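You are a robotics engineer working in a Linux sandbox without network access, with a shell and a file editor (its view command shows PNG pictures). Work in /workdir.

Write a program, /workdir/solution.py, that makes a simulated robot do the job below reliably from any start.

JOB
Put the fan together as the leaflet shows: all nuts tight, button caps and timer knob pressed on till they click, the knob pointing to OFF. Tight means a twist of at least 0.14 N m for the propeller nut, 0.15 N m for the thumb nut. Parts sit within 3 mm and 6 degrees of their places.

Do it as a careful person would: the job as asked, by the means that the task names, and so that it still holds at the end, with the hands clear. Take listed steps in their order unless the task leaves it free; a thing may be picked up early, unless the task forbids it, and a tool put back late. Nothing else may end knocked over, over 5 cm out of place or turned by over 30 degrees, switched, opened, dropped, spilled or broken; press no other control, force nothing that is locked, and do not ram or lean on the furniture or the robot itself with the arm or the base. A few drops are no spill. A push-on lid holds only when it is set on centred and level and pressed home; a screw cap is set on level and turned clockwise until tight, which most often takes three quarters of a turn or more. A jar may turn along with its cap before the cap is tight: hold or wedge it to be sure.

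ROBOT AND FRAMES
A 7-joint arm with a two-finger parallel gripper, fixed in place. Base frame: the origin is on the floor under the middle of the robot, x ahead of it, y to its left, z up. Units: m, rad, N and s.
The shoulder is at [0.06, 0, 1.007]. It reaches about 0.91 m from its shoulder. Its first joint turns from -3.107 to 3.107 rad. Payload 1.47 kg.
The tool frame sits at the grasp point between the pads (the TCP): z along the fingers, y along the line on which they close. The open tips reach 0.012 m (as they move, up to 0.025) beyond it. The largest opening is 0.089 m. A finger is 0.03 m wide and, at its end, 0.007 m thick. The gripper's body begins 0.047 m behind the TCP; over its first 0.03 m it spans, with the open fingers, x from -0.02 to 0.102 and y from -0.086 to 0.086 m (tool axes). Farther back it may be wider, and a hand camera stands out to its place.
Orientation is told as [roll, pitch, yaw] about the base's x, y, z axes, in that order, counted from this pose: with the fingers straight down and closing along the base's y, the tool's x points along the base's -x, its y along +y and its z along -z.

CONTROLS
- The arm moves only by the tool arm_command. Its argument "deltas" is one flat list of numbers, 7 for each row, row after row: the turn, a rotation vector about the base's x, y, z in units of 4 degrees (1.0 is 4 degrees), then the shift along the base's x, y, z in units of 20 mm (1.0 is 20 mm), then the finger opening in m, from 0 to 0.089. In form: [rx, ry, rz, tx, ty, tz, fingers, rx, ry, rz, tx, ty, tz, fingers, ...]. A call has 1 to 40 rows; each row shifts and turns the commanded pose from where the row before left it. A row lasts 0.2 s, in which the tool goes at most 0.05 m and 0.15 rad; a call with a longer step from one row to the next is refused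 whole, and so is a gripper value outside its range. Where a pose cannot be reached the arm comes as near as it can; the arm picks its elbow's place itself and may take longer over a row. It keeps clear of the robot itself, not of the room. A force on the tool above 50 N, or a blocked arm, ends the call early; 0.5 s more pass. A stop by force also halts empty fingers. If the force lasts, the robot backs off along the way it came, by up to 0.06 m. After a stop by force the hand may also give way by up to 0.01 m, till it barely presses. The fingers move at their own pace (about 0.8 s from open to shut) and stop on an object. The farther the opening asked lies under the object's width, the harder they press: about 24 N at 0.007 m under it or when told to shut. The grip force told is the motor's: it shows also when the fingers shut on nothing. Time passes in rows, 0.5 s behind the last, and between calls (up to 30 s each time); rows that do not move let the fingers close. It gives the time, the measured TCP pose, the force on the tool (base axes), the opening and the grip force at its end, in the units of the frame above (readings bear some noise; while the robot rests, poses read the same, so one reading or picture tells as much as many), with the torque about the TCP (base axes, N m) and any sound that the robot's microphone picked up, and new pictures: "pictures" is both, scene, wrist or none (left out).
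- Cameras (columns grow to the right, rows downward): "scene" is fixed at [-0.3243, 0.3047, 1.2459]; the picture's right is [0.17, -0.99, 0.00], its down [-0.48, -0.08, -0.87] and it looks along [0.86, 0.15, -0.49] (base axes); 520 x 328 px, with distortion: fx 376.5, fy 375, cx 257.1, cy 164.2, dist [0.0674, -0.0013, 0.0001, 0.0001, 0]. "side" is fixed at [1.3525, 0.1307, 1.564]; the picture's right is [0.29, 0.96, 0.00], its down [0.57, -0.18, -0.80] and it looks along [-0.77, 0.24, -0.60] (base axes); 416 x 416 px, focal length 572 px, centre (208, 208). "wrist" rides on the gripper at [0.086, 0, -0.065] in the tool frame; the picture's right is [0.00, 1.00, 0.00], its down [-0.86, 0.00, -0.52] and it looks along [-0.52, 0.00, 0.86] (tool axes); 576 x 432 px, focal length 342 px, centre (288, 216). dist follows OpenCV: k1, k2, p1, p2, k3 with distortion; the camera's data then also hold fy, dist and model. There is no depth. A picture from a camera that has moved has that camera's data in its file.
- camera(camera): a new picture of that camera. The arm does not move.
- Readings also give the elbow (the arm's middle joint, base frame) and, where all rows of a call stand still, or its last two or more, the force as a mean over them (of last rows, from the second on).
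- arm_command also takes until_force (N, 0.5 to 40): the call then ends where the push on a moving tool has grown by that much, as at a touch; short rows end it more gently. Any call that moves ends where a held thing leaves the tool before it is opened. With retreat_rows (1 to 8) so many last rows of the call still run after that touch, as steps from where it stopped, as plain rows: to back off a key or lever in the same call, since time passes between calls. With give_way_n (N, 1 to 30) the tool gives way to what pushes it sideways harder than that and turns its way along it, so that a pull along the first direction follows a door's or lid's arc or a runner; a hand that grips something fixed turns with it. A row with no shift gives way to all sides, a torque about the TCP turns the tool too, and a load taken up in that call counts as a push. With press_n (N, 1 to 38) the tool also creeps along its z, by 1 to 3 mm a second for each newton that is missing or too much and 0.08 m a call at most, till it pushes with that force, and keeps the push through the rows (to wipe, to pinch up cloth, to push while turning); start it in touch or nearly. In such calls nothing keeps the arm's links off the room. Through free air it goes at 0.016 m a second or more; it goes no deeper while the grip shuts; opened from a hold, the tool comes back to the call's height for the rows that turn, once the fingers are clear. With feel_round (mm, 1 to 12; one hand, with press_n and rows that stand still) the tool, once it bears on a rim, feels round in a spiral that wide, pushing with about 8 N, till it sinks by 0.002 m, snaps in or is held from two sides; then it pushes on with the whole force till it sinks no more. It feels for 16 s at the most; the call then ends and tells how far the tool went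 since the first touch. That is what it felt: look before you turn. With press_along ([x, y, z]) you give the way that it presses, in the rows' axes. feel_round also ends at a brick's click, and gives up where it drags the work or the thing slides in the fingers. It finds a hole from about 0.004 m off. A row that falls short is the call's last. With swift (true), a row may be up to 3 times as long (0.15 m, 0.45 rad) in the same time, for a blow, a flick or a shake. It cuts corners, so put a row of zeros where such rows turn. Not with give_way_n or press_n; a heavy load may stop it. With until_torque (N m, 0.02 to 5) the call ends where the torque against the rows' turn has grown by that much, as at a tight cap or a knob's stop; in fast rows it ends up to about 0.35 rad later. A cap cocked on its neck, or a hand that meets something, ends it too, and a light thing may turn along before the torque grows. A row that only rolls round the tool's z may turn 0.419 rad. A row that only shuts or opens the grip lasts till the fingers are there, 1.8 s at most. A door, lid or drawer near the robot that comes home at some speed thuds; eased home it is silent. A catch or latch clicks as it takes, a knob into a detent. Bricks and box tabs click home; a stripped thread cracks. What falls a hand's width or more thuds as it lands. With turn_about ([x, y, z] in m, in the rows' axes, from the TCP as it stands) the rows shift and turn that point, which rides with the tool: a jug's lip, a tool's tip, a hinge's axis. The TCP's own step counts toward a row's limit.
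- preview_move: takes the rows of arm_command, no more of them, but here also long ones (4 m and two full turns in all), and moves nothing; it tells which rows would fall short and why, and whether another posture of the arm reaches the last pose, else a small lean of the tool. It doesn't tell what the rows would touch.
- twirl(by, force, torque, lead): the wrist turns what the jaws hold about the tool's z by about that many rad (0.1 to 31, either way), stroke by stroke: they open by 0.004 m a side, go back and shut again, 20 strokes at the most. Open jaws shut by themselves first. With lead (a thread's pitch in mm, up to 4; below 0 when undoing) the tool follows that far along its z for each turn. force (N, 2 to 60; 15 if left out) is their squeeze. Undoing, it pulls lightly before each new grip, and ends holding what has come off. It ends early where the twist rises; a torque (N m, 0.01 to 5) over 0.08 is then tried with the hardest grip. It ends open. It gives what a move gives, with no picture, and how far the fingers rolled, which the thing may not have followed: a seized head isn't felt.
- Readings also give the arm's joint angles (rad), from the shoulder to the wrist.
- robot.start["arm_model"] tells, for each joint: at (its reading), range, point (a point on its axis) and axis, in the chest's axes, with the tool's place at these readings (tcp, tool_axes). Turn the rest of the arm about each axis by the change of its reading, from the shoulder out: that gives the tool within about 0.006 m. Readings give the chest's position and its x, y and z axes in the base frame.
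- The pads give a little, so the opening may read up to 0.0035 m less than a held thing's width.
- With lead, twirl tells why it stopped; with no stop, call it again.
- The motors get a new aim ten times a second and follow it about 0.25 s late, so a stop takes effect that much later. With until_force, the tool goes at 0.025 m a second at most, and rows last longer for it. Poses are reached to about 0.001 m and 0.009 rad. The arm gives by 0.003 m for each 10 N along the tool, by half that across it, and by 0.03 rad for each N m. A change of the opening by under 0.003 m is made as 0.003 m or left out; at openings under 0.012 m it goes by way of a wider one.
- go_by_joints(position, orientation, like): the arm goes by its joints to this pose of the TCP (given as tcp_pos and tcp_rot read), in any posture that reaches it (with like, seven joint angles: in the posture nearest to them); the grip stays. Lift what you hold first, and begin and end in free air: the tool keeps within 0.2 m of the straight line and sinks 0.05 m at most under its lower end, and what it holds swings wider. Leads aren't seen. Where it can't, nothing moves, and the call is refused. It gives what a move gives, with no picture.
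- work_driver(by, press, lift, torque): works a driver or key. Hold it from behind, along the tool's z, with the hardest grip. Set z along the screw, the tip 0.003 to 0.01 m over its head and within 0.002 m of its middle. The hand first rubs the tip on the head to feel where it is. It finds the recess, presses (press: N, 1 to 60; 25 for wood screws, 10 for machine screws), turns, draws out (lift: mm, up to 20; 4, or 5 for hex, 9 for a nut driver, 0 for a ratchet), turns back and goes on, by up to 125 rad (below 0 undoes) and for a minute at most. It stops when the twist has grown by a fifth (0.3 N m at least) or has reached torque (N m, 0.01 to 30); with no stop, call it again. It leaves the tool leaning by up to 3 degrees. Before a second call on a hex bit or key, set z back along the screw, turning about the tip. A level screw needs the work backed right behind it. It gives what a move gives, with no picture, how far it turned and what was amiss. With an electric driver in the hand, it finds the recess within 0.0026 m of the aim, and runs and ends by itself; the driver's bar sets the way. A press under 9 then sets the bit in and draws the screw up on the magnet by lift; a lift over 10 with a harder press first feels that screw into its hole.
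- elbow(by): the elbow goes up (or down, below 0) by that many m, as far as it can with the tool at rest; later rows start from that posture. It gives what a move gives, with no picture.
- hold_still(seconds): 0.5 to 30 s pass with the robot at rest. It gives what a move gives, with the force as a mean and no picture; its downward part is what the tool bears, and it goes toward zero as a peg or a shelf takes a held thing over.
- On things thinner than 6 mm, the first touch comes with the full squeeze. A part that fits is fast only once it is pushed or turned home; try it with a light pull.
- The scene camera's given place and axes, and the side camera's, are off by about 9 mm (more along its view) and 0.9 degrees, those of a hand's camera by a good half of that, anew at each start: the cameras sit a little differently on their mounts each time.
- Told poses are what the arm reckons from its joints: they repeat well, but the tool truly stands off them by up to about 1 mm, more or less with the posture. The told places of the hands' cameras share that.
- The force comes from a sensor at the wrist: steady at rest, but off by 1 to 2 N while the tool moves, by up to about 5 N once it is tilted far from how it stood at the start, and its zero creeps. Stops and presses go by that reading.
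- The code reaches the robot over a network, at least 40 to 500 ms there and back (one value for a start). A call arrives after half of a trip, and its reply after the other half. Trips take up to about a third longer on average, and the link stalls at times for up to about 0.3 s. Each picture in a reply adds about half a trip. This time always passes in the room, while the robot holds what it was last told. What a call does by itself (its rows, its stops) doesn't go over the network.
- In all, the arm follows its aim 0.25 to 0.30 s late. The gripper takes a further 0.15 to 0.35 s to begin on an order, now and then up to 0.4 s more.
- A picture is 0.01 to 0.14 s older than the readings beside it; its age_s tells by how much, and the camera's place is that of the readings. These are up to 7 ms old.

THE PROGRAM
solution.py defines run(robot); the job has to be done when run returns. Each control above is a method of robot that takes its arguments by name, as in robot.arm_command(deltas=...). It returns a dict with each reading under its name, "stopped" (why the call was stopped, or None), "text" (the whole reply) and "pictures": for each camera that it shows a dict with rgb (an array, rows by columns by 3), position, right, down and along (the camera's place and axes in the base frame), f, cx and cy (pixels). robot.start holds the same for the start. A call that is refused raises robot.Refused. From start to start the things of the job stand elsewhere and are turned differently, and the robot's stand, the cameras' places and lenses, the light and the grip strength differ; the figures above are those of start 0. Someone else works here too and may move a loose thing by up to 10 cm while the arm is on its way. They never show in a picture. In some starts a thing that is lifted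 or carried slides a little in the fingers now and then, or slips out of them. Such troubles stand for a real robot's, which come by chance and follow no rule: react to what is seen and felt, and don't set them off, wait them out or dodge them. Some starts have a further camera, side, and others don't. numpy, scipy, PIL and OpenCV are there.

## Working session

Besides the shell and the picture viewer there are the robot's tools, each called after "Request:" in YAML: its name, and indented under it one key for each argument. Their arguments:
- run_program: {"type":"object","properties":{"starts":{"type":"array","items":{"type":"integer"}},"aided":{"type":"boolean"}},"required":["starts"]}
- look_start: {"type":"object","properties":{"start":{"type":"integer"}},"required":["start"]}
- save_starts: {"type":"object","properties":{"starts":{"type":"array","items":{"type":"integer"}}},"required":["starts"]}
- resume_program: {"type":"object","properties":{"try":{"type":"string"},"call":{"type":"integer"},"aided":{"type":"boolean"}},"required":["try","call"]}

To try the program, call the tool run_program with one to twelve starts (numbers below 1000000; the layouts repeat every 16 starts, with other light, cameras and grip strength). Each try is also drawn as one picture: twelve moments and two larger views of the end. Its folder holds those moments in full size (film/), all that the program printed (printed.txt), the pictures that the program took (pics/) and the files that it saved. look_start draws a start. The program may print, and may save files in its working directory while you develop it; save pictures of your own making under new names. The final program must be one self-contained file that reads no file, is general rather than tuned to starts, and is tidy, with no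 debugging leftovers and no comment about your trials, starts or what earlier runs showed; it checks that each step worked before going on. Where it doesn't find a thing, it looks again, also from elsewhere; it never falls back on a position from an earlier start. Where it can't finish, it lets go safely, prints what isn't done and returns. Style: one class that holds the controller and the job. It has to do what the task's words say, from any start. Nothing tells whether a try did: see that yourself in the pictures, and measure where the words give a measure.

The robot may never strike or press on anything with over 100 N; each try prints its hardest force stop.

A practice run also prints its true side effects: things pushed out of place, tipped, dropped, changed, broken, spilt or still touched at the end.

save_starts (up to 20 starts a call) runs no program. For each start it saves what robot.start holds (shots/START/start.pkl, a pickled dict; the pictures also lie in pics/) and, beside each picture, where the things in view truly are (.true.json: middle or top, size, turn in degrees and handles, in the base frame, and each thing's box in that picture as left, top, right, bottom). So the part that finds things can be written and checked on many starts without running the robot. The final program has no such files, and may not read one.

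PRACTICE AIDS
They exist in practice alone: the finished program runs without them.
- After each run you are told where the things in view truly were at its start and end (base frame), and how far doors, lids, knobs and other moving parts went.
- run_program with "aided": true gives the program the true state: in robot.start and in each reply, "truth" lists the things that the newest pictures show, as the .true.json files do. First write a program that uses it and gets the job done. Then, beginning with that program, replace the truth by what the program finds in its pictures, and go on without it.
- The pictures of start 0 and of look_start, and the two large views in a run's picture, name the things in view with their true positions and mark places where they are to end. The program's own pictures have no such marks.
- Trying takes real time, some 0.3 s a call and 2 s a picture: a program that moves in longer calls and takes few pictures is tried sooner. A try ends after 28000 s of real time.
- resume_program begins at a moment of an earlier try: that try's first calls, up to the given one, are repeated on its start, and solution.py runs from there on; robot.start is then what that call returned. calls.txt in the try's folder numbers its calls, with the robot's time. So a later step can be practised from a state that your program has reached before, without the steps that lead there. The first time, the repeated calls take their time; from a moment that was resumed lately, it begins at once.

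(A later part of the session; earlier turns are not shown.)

```bash
cd /workdir && cat dev/sol.py | sed -n 1,480p
```

```text
"""Puts the fan together in the leaflet's order.

Everything is located with the hand camera, by fitting outlines of known size to the edges in its
pictures. The hand's orientation is a heading (the way its camera stands out from the fingers) and
a lean (finger tips towards the camera's side). Hand axes: x to the camera, z up the fingers.
A part's "foot" is the middle of its underside. Units: m, rad, N.
"""

from collections import namedtuple

import cv2
import numpy as np
from scipy.optimize import least_squares
from scipy.spatial.transform import Rotation

# Looks: radius and height of the round face, the dark wall under it, its bore, colour; then the room taken up.
Shape = namedtuple("Shape", "radius top wall bore colour girth height")
SHAPES = {
    "spacer": Shape(0.0110, 0.0100, 0.010, 0.0045, "plain", 0.011, 0.010),
    "propeller": Shape(0.0180, 0.0200, 0, 0.0042, "orange", 0.068, 0.020),
    "propeller nut": Shape(0.0134, 0.0155, 0, 0, "plain", 0.014, 0.016),
    "grille": Shape(0.0198, 0.0280, 0, 0, "plain", 0.020, 0.035),
    "thumb nut": Shape(0.0121, 0.0220, 0.012, 0.0027, "plain", 0.013, 0.022),
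    "blue cap": Shape(0.0094, 0.0145, 0, 0, "blue", 0.010, 0.015),
    "white cap": Shape(0.0095, 0.0145, 0, 0, "plain", 0.010, 0.015),
    "red cap": Shape(0.0094, 0.0145, 0, 0, "red", 0.010, 0.015),
    "knob": Shape(0.0164, 0.0180, 0.018, 0, "plain", 0.017, 0.018),
    "lamp's smoke cap": Shape(0.0208, 0.0140, 0, 0, "plain", 0.022, 0.028),
    "lamp's filler cap": Shape(0.0126, 0.0140, 0, 0, "brass", 0.014, 0.017),
    "lamp's chimney": Shape(0.0290, 0.0400, 0, 0, "plain", 0.034, 0.127),
}
# Ranges of (red - blue) and (green - the mean of red and blue), as shares of the brightness.
COLOURS = {
    "plain": ((-0.35, 0.45), (-0.12, 0.25)),
    "blue": ((-3.0, -0.5), (-0.5, 0.1)),
    "red": ((0.6, 3.0), (-1.5, -0.3)),
    "orange": ((0.35, 3.0), (-0.28, 0.13)),
    "brass": ((0.6, 3.0), (0.13, 0.5)),
}
# Handling: width in the fingers, how far over its foot the finger tips stay, the foot's height over the
# housing's top when just set on and when home, and the thread's pitch.
Fitting = namedtuple("Fitting", "width tips on home pitch")
CAP = Fitting(0.019, 0.005, 0.005, 0.004, 0)
FITTINGS = {
    "spacer": Fitting(0.022, 0.0022, -0.037, -0.037, 0),
    "propeller": Fitting(0.036, 0.0135, -0.027, -0.027, 0),
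    "propeller nut": Fitting(0.028, 0.004, 0.001, -0.007, 0.00125),
    "grille": Fitting(0.040, 0.016, 0.0, 0.0, 0),
    "thumb nut": Fitting(0.024, 0.011, 0.010, 0.005, 0.0008),
    "blue cap": CAP,
    "white cap": CAP,
    "red cap": CAP,
    "knob": Fitting(0.033, 0.005, 0.005, 0.004, 0),
}
# The leaflet's steps, with places in the housing's frame: origin on the shaft, x towards the panel.
Step = namedtuple("Step", "kind x y")
STEPS = [Step(kind, 0, 0) for kind in ("spacer", "propeller", "propeller nut", "grille")]
STEPS += [Step("thumb nut", x * 0.071, y * 0.071) for x, y in ((-1, -1), (1, 1), (1, -1), (-1, 1))]
STEPS += [Step("blue cap", 0.116, -0.068), Step("white cap", 0.116, -0.033), Step("red cap", 0.116, 0.002),
          Step("knob", 0.116, 0.052)]
OFF = np.pi / 2
HOUSING_HEIGHT = 0.065
TABLE_HEIGHT = 0.74
TRAVEL_HEIGHT = 0.145
TIGHT = 0.20
TRIES = 3

CAMERA = np.array([0.086, 0, 0.065])
CAMERA_AXES = np.array([[0, -1, 0], [-0.8556, 0, 0.5176], [-0.5176, 0, -0.8556]]).T
CAMERA_TILT = 0.544
FINGER_ROOM = 0.012
LEANS = (0.0, 0.1, 0.15, 0.2, 0.28, 0.36, 0.44, 0.52, 0.6, 0.68)
SWINGS = np.arange(-24, 25) * 0.1
UP = np.array([0.0, 0.0, 1.0])


class FanAssembler:
    """The controller and the job. A step that fails raises RuntimeError and is then tried afresh."""

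    def __init__(self, robot):
        self.robot = robot
        self.now = robot.start
        self.shoulder = np.add(self.now["chest position"], self.now["arm_model"]["point"][1])
        self.grip = 0.089
        self.sync()
        self.mount = np.zeros(6)
        self.table = TABLE_HEIGHT
        self.housing = None
        self.things = []
        self.done = []
        self.load = None
        self.clicked = False
        self.blocked = []
        self.surveys = 0

    # ------------------------------------------------------------------ the hand

    @staticmethod
    def wrap(angle, period=2 * np.pi):
        return (angle + period / 2) % period - period / 2

    @staticmethod
    def hand_axes(heading, lean):
        return Rotation.from_euler("ZY", (heading, -lean)).as_matrix()

    @staticmethod
    def tip_length(opening):
        return np.sqrt(0.055 ** 2 - ((opening - 0.018) / 2) ** 2) - 0.030

    def finger_points(self, opening):
        profile = ((0, 0), (0.007, 0), (0.013, 0.01), (0.013, 0.04), (0.025, 0.05), (0.038, 0.061))
        return np.array([(x, opening / 2 + y, z - self.tip_length(opening))
                         for x in (-0.015, 0, 0.015) for y, z in profile])

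    def hand_points(self, opening):
        """Points on the underside of fingers, knuckles, body, camera and wrist."""
        body = [(x, y, 0.047) for x in (-0.02, 0.03) for y in (0, 0.026, 0.052)]
        body += [(x, opening / 2 + 0.05, 0.047) for x in (-0.015, 0.015)]
        body += [(x, 0.015, 0.063) for x in (0.05, 0.08, 0.11)]
        body += [(-0.055, 0, 0.083), (-0.055, 0.018, 0.083), (-0.04, 0.035, 0.12), (0, 0.05, 0.12)]
        side = np.vstack([self.finger_points(opening), body])
        return np.vstack([side, side * [1, -1, 1]])

    def foot_in_hand(self, kind, lean):
        """Where a part's foot lies when it is gripped as planned. A leaning hand grips by its low corner."""
        fitting = FITTINGS[kind]
        back = min(0.02 * lean, 0.008)
        depth = fitting.tips + (0.015 - back) * np.sin(lean)
        return np.array([-back, 0, -self.tip_length(fitting.width)]) - depth * self.hand_axes(0, lean)[2]

    def outward(self, point):
        return np.arctan2(point[1] - self.shoulder[1], point[0] - self.shoulder[0])

    def spare_reach(self, tcp, axes):
        wrist = (tcp - self.shoulder) @ axes + 0.247 * UP
        return 0.649 - np.hypot(wrist[2], np.hypot(wrist[0], wrist[1]) - 0.076)

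    # -------------------------------------------------------------------- moving

    def measured(self):
        turn = Rotation.from_euler("xyz", self.now["tcp_rot"]).as_matrix()
        return np.array(self.now["tcp_pos"], float), turn * [-1, -1, 1]

    def sync(self):
        """Takes the measured pose as the one from which the next rows start."""
        self.tcp, self.axes = self.measured()
        rough = self.outward(self.tcp) - self.now["joint angles"][6]
        self.heading = rough + self.wrap(np.arctan2(self.axes[1, 0], self.axes[0, 0]) - rough)
        self.lean = np.arcsin(self.axes[2, 0])

    def where(self, offset):
        tcp, axes = self.measured()
        return tcp + axes @ offset

    def pause(self, count=1, grip=None):
        self.grip = self.grip if grip is None else grip
        return [[0] * 6 + [self.grip]] * count

    def path(self, offset, point, heading=None, lean=None):
        """Rows that take the hand's point at offset straight to point, while heading and lean change evenly."""
        start = np.r_[self.tcp + self.axes @ offset, self.heading, self.lean]
        end = np.r_[point, self.heading if heading is None else heading, self.lean if lean is None else lean]
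        way, angle = np.linalg.norm((end - start)[:3]), np.linalg.norm((end - start)[3:])
        rolls = way + np.abs(offset[:2]).sum() + abs(end[4]) + np.abs(self.axes[:2, 2]).sum() < 1e-6
        count = max(1, angle / (0.41 if rolls else 0.13), (way + angle * np.linalg.norm(offset)) / 0.047)
        rows = []
        for pose in np.linspace(start, end, int(np.ceil(count)) + 1)[1:]:
            axes = self.hand_axes(*pose[3:])
            tcp = pose[:3] - axes @ offset
            turn = Rotation.from_matrix(axes @ self.axes.T).as_rotvec()
            rows.append([*turn / np.radians(4), *(tcp - self.tcp) / 0.02, self.grip])
            self.tcp, self.axes = tcp, axes
        self.heading, self.lean = end[3:]
        return rows

    def send(self, rows, **options):
        """Runs the rows and tells whether they were stopped."""
        for first in range(0, len(rows), 40):
            self.now = self.robot.arm_command(deltas=np.ravel(rows[first:first + 40]).astype(float).tolist(), **options)
            self.clicked |= "snap" in self.now["text"]
            if self.now["stopped"] or "out of reach" in self.now["text"] or "press_n" in options:
                self.sync()
                break
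        return bool(self.now["stopped"])

        self.send(self.pause(2, max(opening, 0.0)))

    def rise(self):
        """Straight up, till the fingers and their load pass over everything on the table."""
        lowest = self.load["offset"] if self.load else np.array([-0.015, 0, -0.025])
        point = self.tcp + self.axes @ lowest
        if point[2] < self.table + TRAVEL_HEIGHT - 0.012:
            self.send(self.path(lowest, np.r_[point[:2], self.table + TRAVEL_HEIGHT]))

    def travel(self, offset, point, heading, lean):
        self.rise()
        for _ in range(3):
            if self.send(self.path(offset, point, heading, lean) + self.pause()):
                raise RuntimeError("the arm was stopped on its way")
            if np.linalg.norm(self.where(offset) - point) < 0.005:
                break

    def hover(self, offset, point, heading, lean):
        self.travel(offset, np.r_[point[:2], self.table + TRAVEL_HEIGHT], heading, lean)

    def descend(self, offset, point, heading=None, lean=None):
        """Lines up over point and goes down to it, or to the first touch. Gives the height left over."""
        over = np.r_[point[:2], (self.tcp + self.axes @ offset)[2]]
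        self.send(self.path(offset, over, heading, lean) + self.path(offset, point), until_force=4)
        return self.where(offset)[2] - point[2]

    def press(self, force, **options):
        self.send(self.pause(8), press_n=force, press_along=[0, 0, -1], **options)

    def weight(self):
        self.send(self.pause(3))
        return -self.now["force"][2]

    # ------------------------------------------------------------------ outlines

    @staticmethod
    def circle(x, y, z, radius, count):
        """An outline has a row for each point: its place and its tangent."""
        angles = (np.arange(count) + 0.5) * 2 * np.pi / count
        c, s, one = np.cos(angles), np.sin(angles), np.ones(count)
        return np.c_[x + radius * c, y + radius * s, z * one, -s, c, 0 * one]

    @staticmethod
    def line(start, end, z, count):
        start, end = np.r_[start, z], np.r_[end, z]
        points = start + np.linspace(0.03, 0.97, count)[:, None] * (end - start)
        return np.c_[points, np.tile((end - start) / np.linalg.norm(end - start), (count, 1))]

    @staticmethod
    def placed(outline, pose):
        c, s = np.cos(pose[3]), np.sin(pose[3])
        turn = np.array([[c, s, 0], [-s, c, 0], [0, 0, 1]])
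        return np.c_[outline[:, :3] @ turn + pose[:3], outline[:, 3:] @ turn]

    def housing_outline(self):
        corners = [(0.090, -0.085), (0.142, -0.085), (0.142, 0.085), (0.090, 0.085)]
        pieces = [self.line(corners[i - 1], corners[i], 0.0006, 14 if i % 2 else 40) for i in range(4)]
        pieces += [self.circle(0.116 + 0.0215 * np.cos(a), 0.052 + 0.0215 * np.sin(a), 0.0006, 0.0015, 6)
                   for a in np.arange(8) * np.pi / 4]
        pieces += [self.line((-0.075, y), (0.085, y), 0, 24) for y in (-0.09, 0.09)]
        pieces.append(self.line((-0.09, -0.075), (-0.09, 0.075), 0, 24))
        covered = any(step.kind == "grille" for step in self.done)
        return np.vstack(pieces + [self.grille_outline() if covered else self.circle(0, 0, 0, 0.0737, 72)])

    def grille_outline(self):
        side = np.vstack([self.line((-0.07, 0.085), (0.07, 0.085), 0.004, 20),
                          self.circle(0.071, 0.071, 0.004, 0.0035, 12)])
        return np.vstack([self.placed(side, (0, 0, 0, k * np.pi / 2)) for k in range(4)]
                         + [self.circle(0, 0, 0.028, 0.0198, 32)])

    def part_outline(self, kind, view, pose):
        """A part's outline about its foot. Of a dark part, the wall that faces the camera is counted in."""
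        if kind == "grille":
            return self.grille_outline()
        shape = SHAPES[kind]
        rim = self.circle(0, 0, shape.top, shape.radius, 48)
        spokes = self.placed(rim, (0, 0, 0, pose[3]))[:, :2]
        rim[((view["origin"][:2] - pose[:2] - spokes) * spokes).sum(1) > 0, 2] -= shape.wall
        return np.vstack([rim, self.circle(0, 0, shape.top, shape.bore, 24)]) if shape.bore else rim

    # ------------------------------------------------------------------ pictures

    def look(self):
        self.sync()
        return self.make_view(self.robot.camera(camera="wrist")["pictures"]["wrist"], self.now["opening"])

    def look_at(self, point, heading, lean, distance):
        self.travel(CAMERA + distance * CAMERA_AXES[:, 2], point, heading, lean)
        return self.look()

    def make_view(self, picture, opening):
        image = cv2.GaussianBlur(picture["rgb"].astype(np.float32), (0, 0), 0.7)
        view = dict(image=image, f=picture["f"], middle=np.array([picture["cx"], picture["cy"]]),
                    grain=max(np.median(np.linalg.norm(image[:, 1:] - image[:, :-1], axis=2)), 0.5),
                    origin=np.array(picture["position"], float), free=np.zeros(image.shape[:2], np.uint8),
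                    axes=np.array([picture["right"], picture["down"], picture["along"]], float).T)
        view["free"][3:-3, 3:-3] = 1
        finger = np.vstack([self.finger_points(opening - 0.005), [(0.015, opening / 2 - 0.0025, 0.04)]])
        for side in (-1, 1):
            points = (finger * [1.05, side, 1.04] - CAMERA) @ CAMERA_AXES @ view["axes"].T + view["origin"]
            self.hide(view, self.project(view, points))
        return view

    @staticmethod
    def hide(view, pixels):
        cv2.fillConvexPoly(view["free"], cv2.convexHull(np.clip(pixels, -2e4, 2e4).astype(np.int32)), 0)

    def camera_pose(self, view, mount=None):
        mount = self.mount if mount is None else mount
        return view["origin"] + view["axes"] @ mount[:3], view["axes"] @ cv2.Rodrigues(mount[3:])[0]

    def project(self, view, points, mount=None):
        origin, axes = self.camera_pose(view, mount)
        local = (points - origin) @ axes
        return local[..., :2] / np.maximum(local[..., 2:], 1e-3) * view["f"] + view["middle"]

    @staticmethod
    def sample(image, pixels):
        pixels = np.clip(pixels, -10, 4000).astype(np.float32)
        if pixels.ndim == 2:
            return cv2.remap(image, pixels[None], None, cv2.INTER_LINEAR)[0]
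        return cv2.remap(image, pixels, None, cv2.INTER_LINEAR)

    def edge_map(self, view, centre, half, step):
        """Edge directions (as doubled angles) on the level plane round centre, as if seen from above."""
        ticks = np.arange(-round(half / step), round(half / step) + 1) * step
        grid = np.dstack([*np.meshgrid(ticks, ticks), np.zeros((len(ticks),) * 2)]) + centre
        pixels = self.project(view, grid)
        shrink = step * view["f"] / np.linalg.norm(view["origin"] - centre)
        image = self.sample(cv2.GaussianBlur(view["image"], (0, 0), 0.5 * shrink) if shrink > 1.3 else view["image"], pixels)
        gx, gy = (cv2.Sobel(image, cv2.CV_32F, *order, scale=1 / 8) for order in ((1, 0), (0, 1)))
        xx, yy, xy = (gx * gx).sum(2), (gy * gy).sum(2), (gx * gy).sum(2)
        weight = self.sample(view["free"], pixels) / (xx + yy + np.float32(1.5 * view["grain"]) ** 2)
        return dict(grid=grid, step=step, cos=(xx - yy) * weight, sin=2 * xy * weight)

    @staticmethod
    def match(edge_map, outline):
        """How well the edges follow the outline, for every place of its origin (1 is perfect)."""
        cells = np.round(outline[:, :2] / edge_map["step"]).astype(int)
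        half = np.abs(cells).max()
        tx, ty = outline[:, 3], outline[:, 4]
        total = 0
        for name, value in (("cos", ty * ty - tx * tx), ("sin", -2 * tx * ty)):
            kernel = np.zeros((2 * half + 1,) * 2, np.float32)
            np.add.at(kernel, (cells[:, 1] + half, cells[:, 0] + half), value)
            total = total + cv2.filter2D(edge_map[name], -1, kernel, borderType=cv2.BORDER_CONSTANT)
        return total / len(outline)

    def search(self, view, outline, pose, span, turns=(0.0,), step=0.002):
        """The best pose of a mostly flat outline within span of the given pose."""
        level = np.median(outline[:, 2])
        outline = outline[np.abs(outline[:, 2] - level) < 0.005]
        size = np.linalg.norm(outline[:, :2], axis=1).max()
        edge_map = self.edge_map(view, pose[:3] + level * UP, span + size + 3 * step, step)
        near = np.linalg.norm(edge_map["grid"][..., :2] - pose[:2], axis=2) <= span
        scores = np.array([self.match(edge_map, self.placed(outline, (0, 0, 0, pose[3] + turn))) * near for turn in turns])
        turn, *cell = np.unravel_index(scores.argmax(), scores.shape)
        return np.r_[edge_map["grid"][tuple(cell)][:2], pose[2], pose[3] + turns[turn]]

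    def edges(self, view, outline, reach):
        """The strongest edge within reach pixels of each outline point: place, normal, found, in sight."""
        pixels = self.project(view, outline[:, :3])
        along = self.project(view, outline[:, :3] + 1e-4 * outline[:, 3:]) - pixels
        along /= np.linalg.norm(along, axis=1, keepdims=True) + 1e-9
        normal = along[:, ::-1] * [1, -1]
        offsets = np.arange(-reach - 1, reach + 1.01, 0.25)
        across = pixels[:, None] + offsets[None, :, None] * normal[:, None]
        profile = sum(self.sample(view["image"], across + k * along[:, None]) for k in (-1, 0, 1)) / 3
        slope = np.linalg.norm(profile[:, 4:] - profile[:, :-4], axis=2)
        peak, height, index = slope.argmax(1), slope.max(1), np.arange(slope.shape[1])
        weight = np.maximum(slope - 0.6 * height[:, None], 0) * (np.abs(index - peak[:, None]) < 6)
        shift = weight @ offsets[2:-2] / (weight.sum(1) + 1e-9)
        seen = self.sample(view["free"], pixels) > 0
        found = seen & (peak > 1) & (peak < len(index) - 2) & (height > 1.5 * view["grain"])
        return pixels + shift[:, None] * normal, normal, found, seen

    def fit(self, view, model, values, leeway, reaches=(4, 2.5, 2), least=0.7):
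        """Moves model(values) onto the picture's edges. Gives the values and the share of the outline that fits,
        out of what is in sight but out of no less than the share least of the whole."""
        start = values = np.array(values, float)
        leeway = np.array(leeway, float)
        for reach in reaches:
            target, normal, found, seen = self.edges(view, model(values), reach)

            def misses(v):
                return ((self.project(view, model(v)[:, :3]) - target) * normal).sum(1)

            miss = misses(values)
            slopes = np.array([(misses(values + 0.01 * d) - miss) * 100 for d in np.diag(leeway)]).T
            for _ in range(4):
                weight = found / (1 + (miss / (0.2 * reach)) ** 2)
                change = np.linalg.solve(slopes.T * weight @ slopes + np.eye(len(values)),
                                         slopes.T @ (weight * miss) + (values - start) / leeway)
                values, miss = values - change * leeway, miss - slopes @ change
        pixel = np.linalg.norm(model(values)[:, :3] - view["origin"], axis=1) / view["f"]
        good = found & (np.abs(miss) < np.maximum(0.8, 0.0004 / pixel))
        return values, good.sum() / max(seen.sum(), least * len(seen))

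    def fit_pose(self, view, outline, pose, leeway, **options):
        return self.fit(view, lambda values: self.placed(outline, values), pose, leeway, **options)

    def fit_part(self, kind, view, pose, **options):
        leeway = (0.002, 0.002, 1e-5, 0.03 if kind == "grille" else 1e-5)
        return self.fit_pose(view, self.part_outline(kind, view, pose), pose, leeway, **options)

    # --------------------------------------------------------------- the housing

    def on_housing(self, x, y, z=0.0):
        return self.placed(np.array([[x, y, z, 0, 0, 0]]), self.housing)[0, :3]

    def in_housing_frame(self, point):
        return (np.asarray(point[:2]) - self.housing[:2]) @ self.hand_axes(self.housing[3], 0)[:2, :2]

    def teal_spot(self):
        """Where the largest teal patch of the scene camera's picture lies, as a list of one place or none."""
        picture = self.robot.camera(camera="scene")["pictures"]["scene"]
        hsv = cv2.cvtColor(cv2.GaussianBlur(picture["rgb"], (0, 0), 1.2), cv2.COLOR_RGB2HSV)
        mask = cv2.morphologyEx(cv2.inRange(hsv, (78, 90, 35), (100, 255, 255)), cv2.MORPH_CLOSE, np.ones((5, 5)))
        count, _, stats, middles = cv2.connectedComponentsWithStats(mask)
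        if count < 2:
            return []
        pixel = (middles[1 + stats[1:, 4].argmax()] - [picture["cx"], picture["cy"]]) / picture["f"]
        ray = np.r_[pixel, 1] @ np.array([picture["right"], picture["down"], picture["along"]])
        spot = picture["position"] + ray * (self.table + 0.05 - picture["position"][2]) / min(ray[2], -0.05)
        return [spot[:2]] if np.linalg.norm(spot - self.shoulder) < 1.0 else []

    def find_housing(self):
        """Looks down from high up: where it was last seen or seems to be, then all round."""
        spots = [] if self.housing is None else [self.housing[:2]]
        spots += self.teal_spot()
        spots += [self.shoulder[:2] + 0.58 * np.array([np.cos(a), np.sin(a)]) for a in np.arange(0, 2.2, 0.35)]
        outline = self.housing_outline()
        for spot in spots:
            pose = np.r_[spot, self.table + HOUSING_HEIGHT, 0]
            view = self.look_at(pose[:3], self.outward(spot), CAMERA_TILT, 0.31)
            pose = self.search(view, outline, pose, 0.16, np.arange(-np.pi, np.pi, 0.05), 0.003)
            pose, share = self.fit_pose(view, outline, pose, (0.01, 0.01, 0.01, 0.05), reaches=(6, 4, 2.5, 2))
            if share > 0.6:
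                self.housing = pose
                return view
        raise RuntimeError("the fan housing was not found")

    def calibrate(self, first_view):
        """Views the housing from several sides. That tells its pose and how the camera sits on the hand."""
        views = [first_view]
        for x, swing, lean, distance in ((0.0, 1.6, 0.1, 0.24), (0.09, 0.8, 0.3, 0.17), (0.03, 0, CAMERA_TILT, 0.22),
                                         (0.09, -0.8, 0.3, 0.17), (0.02, -1.6, 0.1, 0.24)):
            point = self.on_housing(x, 0)
            views.append(self.look_at(point, self.outward(point) + swing, lean, distance))
        self.solve_mount(views)

    def solve_mount(self, views):
        outline = self.housing_outline()
        poses, marks = [], []
        for view in views:
            pose = self.search(view, outline, self.housing, 0.025, (-0.025, 0, 0.025))
            pose, share = self.fit_pose(view, outline, pose, (0.01, 0.01, 0.01, 0.05), reaches=(6, 4, 2.5, 2), least=0.4)
            if share > 0.55:
                poses.append(pose)
                marks.append((view, *self.edges(view, self.placed(outline, pose), 2)[:3]))
        if len(marks) < len(views) - 1:
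            raise RuntimeError("the views of the housing do not agree")

        def misses(values):
            points = self.placed(outline, values[6:10])[:, :3]
            return np.concatenate([((self.project(view, points + play, values[:6]) - target) * normal).sum(1)[found]
                                   for play, (view, target, normal, found) in zip(values[10:].reshape(-1, 3), marks)])

        values = prior = np.r_[np.zeros(6), np.median(poses, axis=0), np.zeros(3 * len(marks))]
        leeway = np.r_[[0.004] * 3, [0.008] * 3, [1] * 4, [0.0004] * 3 * len(marks)]
        weight = 1.0
        for scale in (3, 1, 0.4, 0.4):
            values = least_squares(lambda v: np.r_[weight * misses(v), (v - prior) / leeway], values,
                                   x_scale=0.001, max_nfev=4).x
            weight = 1 / np.sqrt(1 + (misses(values) / scale) ** 2)
        self.mount, self.housing = values[:6], values[6:10]
        self.table = self.housing[2] - HOUSING_HEIGHT

    def track_housing(self, view):
        """Follows a small shift of the housing. Tells whether the view shows it clearly."""
        outline = self.housing_outline()
        starts = (self.housing, self.search(view, outline, self.housing, 0.015, (-0.03, 0, 0.03)))
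        pose, share = max((self.fit_pose(view, outline, start, (0.002, 0.002, 1e-5, 0.01), least=0.2) for start in starts),
                          key=lambda result: result[1])
        if share > 0.55:
            self.housing = pose
        return share > 0.55

    def check_housing(self):
        """Brings the housing's pose up to date from straight above it."""
        for _ in range(2):
            point = self.on_housing(0.03, 0)
            if self.track_housing(self.look_at(point, self.outward(point), CAMERA_TILT, 0.22)):
                return
```

```bash
cd /workdir && cat dev/sol.py | sed -n 480,960p
```

```text
                return
            self.find_housing()
            self.housing[2] = self.table + HOUSING_HEIGHT
        raise RuntimeError("the fan housing is not seen clearly")

    # ----------------------------------------------------------- the loose parts

    def face(self, kind, view, pose, shares):
        """The colours of a part's round face at these shares of its radius, by radius and angle."""
        shape = SHAPES[kind]
        spokes = self.circle(0, 0, 0, shape.radius, 180)[:, :3]
        return self.sample(view["image"], self.project(view, np.multiply.outer(shares, spokes) + pose[:3] + shape.top * UP))

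    def pointer(self, view, pose):
        """The direction of the knob's white line, and how much brighter it is than the knob."""
        brightness = self.face("knob", view, pose, np.linspace(0.5, 0.85, 6)).mean(axis=(0, 2))
        angles = (np.arange(180) + 0.5) * np.pi / 90
        weight = np.maximum(brightness - (brightness.max() + np.median(brightness)) / 2, 0)
        return np.angle(weight @ np.exp(1j * angles)), brightness.max() / max(np.median(brightness), 1)

    def looks_like(self, kind, view, pose):
        middle, *rings = np.median(self.face(kind, view, pose, (0.08, 0.6, 0.82)), axis=1) + 1
        for red, green, blue in rings:
            tints = np.array([red - blue, green - (red + blue) / 2]) * 3 / (red + green + blue)
            if not all(low < tint < high for tint, (low, high) in zip(tints, COLOURS[SHAPES[kind].colour])):
                return False
        if kind == "knob":
            return self.pointer(view, pose)[1] > 1.4
        return kind != "thumb nut" or middle.mean() < 0.85 * rings[0].mean()

    def on_open_table(self, view, point):
        """Whether point lies before the leaflet, and the housing neither stands on it nor hides it."""
        origin = view["origin"]
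        crossing = origin + (point - origin) * (origin[2] - self.housing[2]) / (origin[2] - point[2])
        places = np.array([self.in_housing_frame(p) for p in (point, crossing)])
        return places[0, 1] < 0.125 and (np.abs(places - [0.0275, 0]) > [0.1175, 0.09]).any(axis=1).all()

    def sightings(self, view, centre, span):
        """The loose things that a view shows on the table within span of centre."""
        origin, level = self.camera_pose(view)[0], self.table + 0.018
        edge_map = self.edge_map(view, np.r_[centre[:2], level], span + 0.02, 0.001)
        found = []
        for kind, shape in SHAPES.items():
            scale = (origin[2] - level) / (origin[2] - self.table - shape.top)
            rings = [self.circle(0, 0, 0, scale * radius, count) for radius, count in ((shape.radius, 48), (shape.bore, 24))
                     if radius]
            score = self.match(edge_map, np.vstack(rings))
            peaks = (score > (0.45 if shape.wall else 0.65)) & (score == cv2.dilate(score, np.ones((5, 5))))
            for point, share in zip(origin + (edge_map["grid"][peaks] - origin) / scale, score[peaks]):
                pose = np.r_[point[:2], self.table, 0]
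                if not (self.on_open_table(view, point) and self.looks_like(kind, view, pose)):
                    continue
                if kind == "grille":
                    pose = self.search(view, self.grille_outline(), pose, 0.004, np.arange(-0.8, 0.8, 0.04))
                if kind in FITTINGS:
                    pose, share = self.fit_part(kind, view, pose)
                if share > (0.75 if kind in FITTINGS and not shape.wall and kind != "grille" else 0.6):
                    found.append(dict(kind=kind, pose=pose, score=share, range=np.linalg.norm(point - origin)))
        kept = []
        for thing in sorted(found, key=lambda thing: (thing["kind"] != "grille", -thing["score"])):
            if not any(self.overlap(thing, other) for other in kept):
                kept.append(thing)
        return kept

    @staticmethod
    def overlap(thing, other):
        girth = max(0.08 if t["kind"] == "grille" else SHAPES[t["kind"]].girth for t in (thing, other))
        return np.linalg.norm(thing["pose"][:2] - other["pose"][:2]) < girth

    def note(self, view, centre, span):
        """Adds a view's sightings to the things known, and gives those that it showed."""
        seen = []
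        for thing in self.sightings(view, centre, span):
            for known in self.things:
                if known["kind"] == thing["kind"] and np.linalg.norm((known["pose"] - thing["pose"])[:2]) < 0.016:
                    known["score"] += thing["score"]
                    if thing["range"] < max(known["range"], 0.28):
                        known.update(pose=thing["pose"], range=thing["range"])
                    seen.append(known)
                    break
            else:
                self.things.append(thing)
                seen.append(thing)
        return seen

    def forget(self, thing):
        self.things = [other for other in self.things if other is not thing]

    def survey(self):
        """Looks over the table round the housing, each time from other sides."""
        swing = (0.0, 0.7, -0.7)[self.surveys % 3]
        self.surveys += 1
        self.things = []
        self.set_grip(0.089)
        for x, y in ((0.29, -0.05), (0.19, -0.19), (0.0, -0.19), (-0.18, -0.15), (-0.19, 0.02)):
            point = self.on_housing(x, y, -HOUSING_HEIGHT)
            self.note(self.look_at(point, self.outward(point) + swing, CAMERA_TILT, 0.32), point, 0.22)

    # ------------------------------------------------------------------ planning

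    def obstacles(self, but=None):
        """Upright blocks with round corners: x, y, turn, half length, half width, corner radius, top."""
        blocks = [(*self.on_housing(0.0275, 0)[:2], self.housing[3], 0.103, 0.076, 0.015, self.housing[2])]
        for step in STEPS[3:]:
            shape = SHAPES[step.kind]
            girth, top = (shape.girth, shape.height + FITTINGS[step.kind].home) if step in self.done else (0.003, 0.018)
            if step is not but and (step in self.done or step.kind != "grille"):
                blocks.append((*self.on_housing(step.x, step.y)[:2], 0, 0, 0, girth, self.housing[2] + top))
        for thing in self.things:
            x, y, z, turn = thing["pose"]
            if not (isinstance(but, dict) and np.linalg.norm(but["pose"][:2] - (x, y)) < 0.015):
                blocks.append((x, y, 0, 0, 0, SHAPES[thing["kind"]].girth, z + SHAPES[thing["kind"]].height))
                if thing["kind"] == "grille":
                    blocks.append((x, y, turn, 0.075, 0.075, 0.01, z + 0.014))
        return np.array(blocks)

    def room(self, kind, foot, lean, headings, blocks):
        """For each heading, the room round the open hand when it is at a part; -1 where the arm does not reach."""
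        offset = self.foot_in_hand(kind, lean)
        points = self.hand_points(FITTINGS[kind].width + FINGER_ROOM)
        c, s = np.cos(blocks[:, 2]), np.sin(blocks[:, 2])
        rooms = []
        for heading in headings:
            axes = self.hand_axes(heading, lean)
            tcp = foot - axes @ offset
            raised = tcp + (self.table + TRAVEL_HEIGHT - foot[2]) * UP
            x, y, z = (tcp + points @ axes.T).T[:, :, None]
            dx, dy = x - blocks[:, 0], y - blocks[:, 1]
            beside = np.hypot(np.maximum(np.abs(dx * c + dy * s) - blocks[:, 3], 0),
                              np.maximum(np.abs(dy * c - dx * s) - blocks[:, 4], 0)) - blocks[:, 5]
            reaches = self.spare_reach(tcp, axes) > 0.008 and self.spare_reach(raised, axes) > 0.002
            rooms.append(np.maximum(beside, z - blocks[:, 6]).min() if reaches else -1.0)
        return np.array(rooms)

    def seat(self, step, height):
        return self.on_housing(step.x, step.y, height)

    def sweep(self, step, lean):
        """The headings, from the outward one to either side, that the hand can take at a step's place."""
        foot = self.seat(step, FITTINGS[step.kind].home)
        headings = self.outward(foot) + SWINGS
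        in_well = foot[2] < self.housing[2] - 0.001
        clear = self.room(step.kind, foot, lean, headings, self.obstacles(step)) > (-0.5 if in_well else 0)
        runs = np.cumsum(~clear)
        return headings[clear & (runs == np.bincount(runs, clear).argmax())]

    def plan_grasp(self, step, thing):
        """The heading and the smallest lean that leave room at the part and also serve at its place."""
        foot, blocks = thing["pose"][:3], self.obstacles(thing)
        headings = self.outward(foot) + SWINGS
        wanted = 17 if FITTINGS[step.kind].pitch else 8
        choices = []
        for lean in LEANS:
            sweep = self.sweep(step, lean)
            if len(sweep) < 3:
                continue
            merit = np.minimum(self.room(step.kind, foot, lean, headings, blocks), 0.008)
            merit -= 0.015 * lean + 0.0005 * np.abs(SWINGS) + 0.001 * max(wanted - len(sweep), 0)
            for place, heading in self.blocked:
                if np.linalg.norm(place - foot) < 0.02:
                    merit -= 0.02 * (np.abs(headings - heading) < 0.5)
            choices.append((merit.max(), headings[merit.argmax()], lean))
        if not choices or max(choices)[0] < -0.5:
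            raise RuntimeError(f"the {step.kind} is out of reach")
        return max(choices)[1:]

    # ------------------------------------------------------ picking and placing

    def holds(self, kind):
        return -0.0045 < self.now["opening"] - FITTINGS[kind].width < 0.003

    def shut_on(self, kind):
        return self.pause(1, FITTINGS[kind].width - 0.009)

    def open_from(self, kind):
        return self.pause(1, FITTINGS[kind].width + FINGER_ROOM)

    def candidate(self, kind):
        for _ in range(3):
            things = [thing for thing in self.things if thing["kind"] == kind]
            if things:
                return max(things, key=lambda thing: thing["score"])
            self.survey()
        raise RuntimeError(f"the {kind} was not found")

    def still_there(self, thing, close):
        """Takes a new look at a thing. One that has gone is forgotten, and whatever else shows is noted."""
        view, kind, before = self.look(), thing["kind"], thing["pose"]
        if close:
            pose, share = self.fit_part(kind, view, before)
            if share > 0.45 and np.linalg.norm((pose - before)[:2]) < 0.003 and self.looks_like(kind, view, pose):
                thing["pose"] = pose
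                return True
        elif any(other is thing for other in self.note(view, before, 0.07)):
            return True
        self.forget(thing)
        self.note(view, before, 0.13)
        return False

    def pick(self, step):
        kind = step.kind
        for _ in range(4):
            thing = self.candidate(kind)
            heading, lean = self.plan_grasp(step, thing)
            offset = self.foot_in_hand(kind, lean)
            self.rise()
            self.open_from(kind)
            self.hover(offset, thing["pose"], heading, lean)
            if not self.still_there(thing, close=False):
                continue
            heading, lean = self.plan_grasp(step, thing)
            offset = self.foot_in_hand(kind, lean)
            if abs(heading - self.heading) + abs(lean - self.lean) > 0.05:
                self.hover(offset, thing["pose"], heading, lean)
            short = self.descend(offset, thing["pose"][:3] + 0.035 * UP, heading, lean)
            if short < 0.003 and not self.still_there(thing, close=True):
                continue
            if short > 0.003 or self.descend(offset, thing["pose"][:3], heading, lean) > 0.0025:
                self.blocked.append((thing["pose"][:3], heading))
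                continue
            self.send(self.shut_on(kind) + self.pause())
            if self.holds(kind):
                tcp, axes = self.measured()
                self.load = dict(kind=kind, offset=(thing["pose"][:3] - tcp) @ axes * [1, 0, 1], lean=lean,
                                 turn=thing["pose"][3] - heading, source=thing, heading=heading)
                self.rise()
                if self.holds(kind):
                    self.forget(thing)
                    return
                self.load = None
            self.send(self.open_from(kind))
        raise RuntimeError(f"the {kind} could not be picked up")

    def measure_load(self, view):
        """Finds how the part really lies between the fingers."""
        load = self.load
        kind, foot, frame = load["kind"], self.where(load["offset"]), self.hand_axes(self.heading, 0)
        pose = np.r_[foot, self.heading + load["turn"]]
        outline = self.part_outline(kind, view, pose)
        tilt = self.lean - load["lean"]

        def model(values):
            turn = frame @ self.hand_axes(0, tilt + values[3]) @ self.hand_axes(load["turn"] + values[4], 0)
            return np.c_[outline[:, :3] @ turn.T + foot + frame @ values[:3], outline[:, 3:] @ turn.T]

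        leeway = (0.002, 0.001, 0.002, 0.03, 0.03) if kind == "grille" else (0.002, 0.001, 1e-4, 1e-5, 1e-5)
        fits = [self.fit(view, model, (x, 0, 0, 0, 0), leeway, (6, 4, 2.5, 2), 0.4) for x in (0, -0.003, 0.003, -0.006, 0.006)]
        values, share = max(fits, key=lambda result: result[1] - 10 * abs(result[0][0]))
        if share < 0.5:
            raise RuntimeError(f"the {kind} does not lie straight in the fingers")
        load["offset"] = load["offset"] + frame @ values[:3] @ self.axes
        load["lean"] -= values[3]
        load["turn"] += values[4]
        girth = 0.12 if kind == "grille" else SHAPES[kind].girth + 0.002
        self.hide(view, self.project(view, np.vstack([self.circle(*foot[:2], foot[2] + z, girth, 24)[:, :3]
                                                      for z in (0, SHAPES[kind].top)])))

    def placing_heading(self, step):
        sweep = self.sweep(step, self.load["lean"])
        if not len(sweep):
            raise RuntimeError(f"the place of the {step.kind} is out of reach")
        if FITTINGS[step.kind].pitch:
            return sweep[-1]
        if step.kind == "grille":
            return sweep.mean() + self.wrap(self.housing[3] - self.load["turn"] - sweep.mean(), np.pi / 2)
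        foot = self.seat(step, FITTINGS[step.kind].home)
        room = self.room(step.kind, foot, self.load["lean"], sweep, self.obstacles(step))
        return sweep[np.argmax(np.minimum(room, 0.01) - 0.001 * np.abs(sweep - self.outward(foot)))]

    def check_load(self):
        if not self.holds(self.load["kind"]):
            kind, self.load = self.load["kind"], None
            raise RuntimeError(f"the {kind} slipped out of the fingers")

    def set_on(self, step):
        """Carries the part to its place and slides it on. The fingers keep hold of it."""
        kind, load = step.kind, self.load
        for _ in range(2):
            self.hover(load["offset"], self.seat(step, 0), self.placing_heading(step), load["lean"])
            self.check_load()
            view = self.look()
            self.measure_load(view)
            if kind == "grille" or self.track_housing(view):
                break
            self.check_housing()
        heading, seat = self.placing_heading(step), self.seat(step, FITTINGS[kind].on)
        self.descend(load["offset"], self.seat(step, 0.026), heading, load["lean"])
        self.check_load()
        self.sync()
        self.clicked = False
        if self.descend(load["offset"], seat - 0.002 * UP, heading, load["lean"]) > 0.004:
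            self.press(10, feel_round=4)
        self.check_load()
        if self.where(load["offset"])[2] > seat[2] + 0.003:
            raise RuntimeError(f"the {kind} did not go on")

    def let_go(self, kind):
        self.load = None
        self.send(self.open_from(kind) + self.pause())

    def put_back(self):
        """Sets what is in the fingers down where it came from."""
        load = self.load
        if self.holds(load["kind"]):
            self.hover(load["offset"], load["source"]["pose"], load["heading"], load["lean"])
            self.descend(load["offset"], load["source"]["pose"][:3] - 0.002 * UP)
            self.things.append(load["source"])
        self.let_go(load["kind"])

    def height_on_place(self, step):
        """Looks at a step's place. Gives the height of the part's foot over the housing, or None if it is not there."""
        fitting = FITTINGS[step.kind]
        for swing, lean in ((0.0, 0.1), (0.9, 0.2), (-0.9, 0.2)):
            point = self.seat(step, fitting.home + SHAPES[step.kind].top)
            view = self.look_at(point, self.outward(point) + swing, lean + self.needed_lean(point), 0.2)
            if not self.track_housing(view):
                self.check_housing()
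                continue
            fits = []
            for height in np.arange(fitting.home, fitting.on + 0.011, 0.003):
                pose = np.r_[self.seat(step, height), self.housing[3]]
                pose, share = self.fit_pose(view, self.part_outline(step.kind, view, pose), pose, (3e-4, 3e-4, 0.003, 1e-3))
                if np.linalg.norm((pose[:3] - self.seat(step, 0))[:2]) < 0.003 and self.looks_like(step.kind, view, pose):
                    fits.append((share, pose[2] - self.housing[2]))
            if fits and max(fits)[0] > 0.6:
                return max(fits)[1]
        return None

    def needed_lean(self, point):
        return np.clip((np.linalg.norm((point - self.shoulder)[:2]) - 0.70) * 4, 0, 0.4)

    # ---------------------------------------------------- turning and pressing

    def holds_fast(self):
        """A light pull on the part in the fingers: does it resist?"""
        start, origin = self.tcp, np.zeros(3)
        self.send(self.path(origin, start + 0.0015 * UP))
        pull = self.weight()
        self.send(self.path(origin, start))
        return pull - self.weight()

    def regrip(self, step, foot, heading, lean):
        """Opens, swings round the part to heading and shuts on it again. Gives the foot's place in the hand."""
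        offset = self.foot_in_hand(step.kind, lean)
        rows = self.open_from(step.kind) + self.path(offset, foot, self.heading, lean)
        stopped = self.send(rows + self.path(offset, foot, heading, lean) + self.shut_on(step.kind))
        if stopped or not self.holds(step.kind):
            raise RuntimeError(f"the fingers lost the {step.kind}")
        return offset

    def twist(self, foot):
        """The torque with which the part resists being turned clockwise."""
        return self.now["ft_torque"][2] + np.cross(self.now["tcp_pos"] - foot, self.now["force"])[2]

    def screw_down(self, step, height, lean):
        """Runs a nut down in strokes about its own axis until it is tight."""
        fitting = FITTINGS[step.kind]
        sweep = self.sweep(step, lean)
        lead = (sweep[-1] - sweep[0]) * fitting.pitch / (2 * np.pi)
        for _ in range(int(1.7 * (fitting.on - fitting.home) / lead) + 3):
            if self.load:
                offset, self.load = self.load["offset"], None
                foot = self.tcp + self.axes @ offset
            else:
                foot = self.seat(step, height)
                offset = self.regrip(step, foot, sweep[-1], lean)
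            foot = foot - lead * UP
            rows = self.path(offset, foot, self.heading, lean) + self.path(offset, foot, sweep[0], lean)
            stopped = self.send(rows, until_torque=0.15)
            height = max(height - lead * (sweep[-1] - self.heading) / (sweep[-1] - sweep[0]), fitting.home)
            if stopped and self.tighten(step, self.seat(step, height), sweep, lean):
                return
        raise RuntimeError(f"the {step.kind} did not get tight")

    def tighten(self, step, foot, sweep, lean):
        """Turns on in small steps, and tells whether the twist came to be enough."""
        offset = self.regrip(step, foot, sweep[-1], lean)
        twists = [0.0]
        for heading in sweep[-2::-1][:16]:
            self.send(self.path(offset, foot, heading, lean))
            twists.append(self.twist(foot))
            if np.mean(twists[-2:]) > TIGHT:
                return True
        return False

    def point_to_off(self, step, lean):
        """Turns the knob, while it is still loose on its post, until its line points to OFF."""
        sweep = self.sweep(step, lean)
        for _ in range(12):
            self.let_go("knob")
            view, pose = self.look(), np.r_[self.seat(step, FITTINGS["knob"].on), 0]
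            pose, share = self.fit_pose(view, self.part_outline("knob", view, pose), pose, (0.002, 0.002, 5e-4, 1e-5),
                                        reaches=(6, 4, 2.5, 2), least=0.4)
            direction, contrast = self.pointer(view, pose)
            if share < 0.4 or contrast < 1.4:
                raise RuntimeError("the knob's line is not seen")
            error = self.wrap(self.housing[3] + OFF - direction)
            if abs(error) < 0.03:
                return
            half = np.clip(error, sweep[0] - sweep[-1], sweep[-1] - sweep[0]) / 2
            foot = self.seat(step, FITTINGS["knob"].on)
            offset = self.regrip(step, foot, sweep.mean() - half, lean)
            self.send(self.path(offset, foot, sweep.mean() + half, lean))
        raise RuntimeError("the knob does not point to OFF")

    def click_home(self, step, lean):
        """Presses on the part's top with the shut finger tips until it clicks."""
        top = self.seat(step, FITTINGS[step.kind].on + SHAPES[step.kind].height)
        offset = np.array([-0.014 if lean > 0.05 else 0, 0, -self.tip_length(0)])
        self.send(self.path(offset, (self.tcp + self.axes @ offset) + 0.03 * UP))
        self.send(self.path(offset, top + 0.015 * UP, self.heading, lean) + self.pause(2, 0.0))
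        self.sync()
        self.descend(offset, top - 0.003 * UP)
        for force in (26, 32):
            if not self.clicked:
                self.press(force)
        self.rise()
        if not self.clicked:
            raise RuntimeError(f"the {step.kind} did not click")

    # ------------------------------------------------------------------- the job

    def do_step(self, step):
        kind, fitting = step.kind, FITTINGS[step.kind]
        self.pick(step)
        self.set_on(step)
        lean = min(LEANS, key=lambda lean: abs(lean - self.load["lean"]))
        if fitting.pitch:
            self.screw_down(step, fitting.on, lean)
        elif fitting is CAP:
            self.press(16)
        elif kind == "knob":
            self.point_to_off(step, lean)
        self.let_go(kind)
        if (fitting is CAP or kind == "knob") and not self.clicked:
            self.click_home(step, lean)
        self.done.append(step)
        height = self.height_on_place(step)
        if height is None or abs(height - fitting.home) > 0.003:
            self.done.pop()
            raise RuntimeError(f"the {kind} is not home")

    def assemble(self):
        try:
            self.calibrate(self.find_housing())
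            self.survey()
            for step in STEPS:
                for attempt in range(TRIES):
                    try:
                        self.do_step(step)
                        break
                    except RuntimeError as trouble:
                        print(trouble)
                        if self.load:
                            self.put_back()
                        self.send(self.open_from(step.kind))
                        if attempt == TRIES - 1:
                            raise
        except RuntimeError as trouble:
            print("Not done:", ", ".join(step.kind for step in STEPS if step not in self.done), "-", trouble)
        self.rise()


def run(robot):
    FanAssembler(robot).assemble()
```

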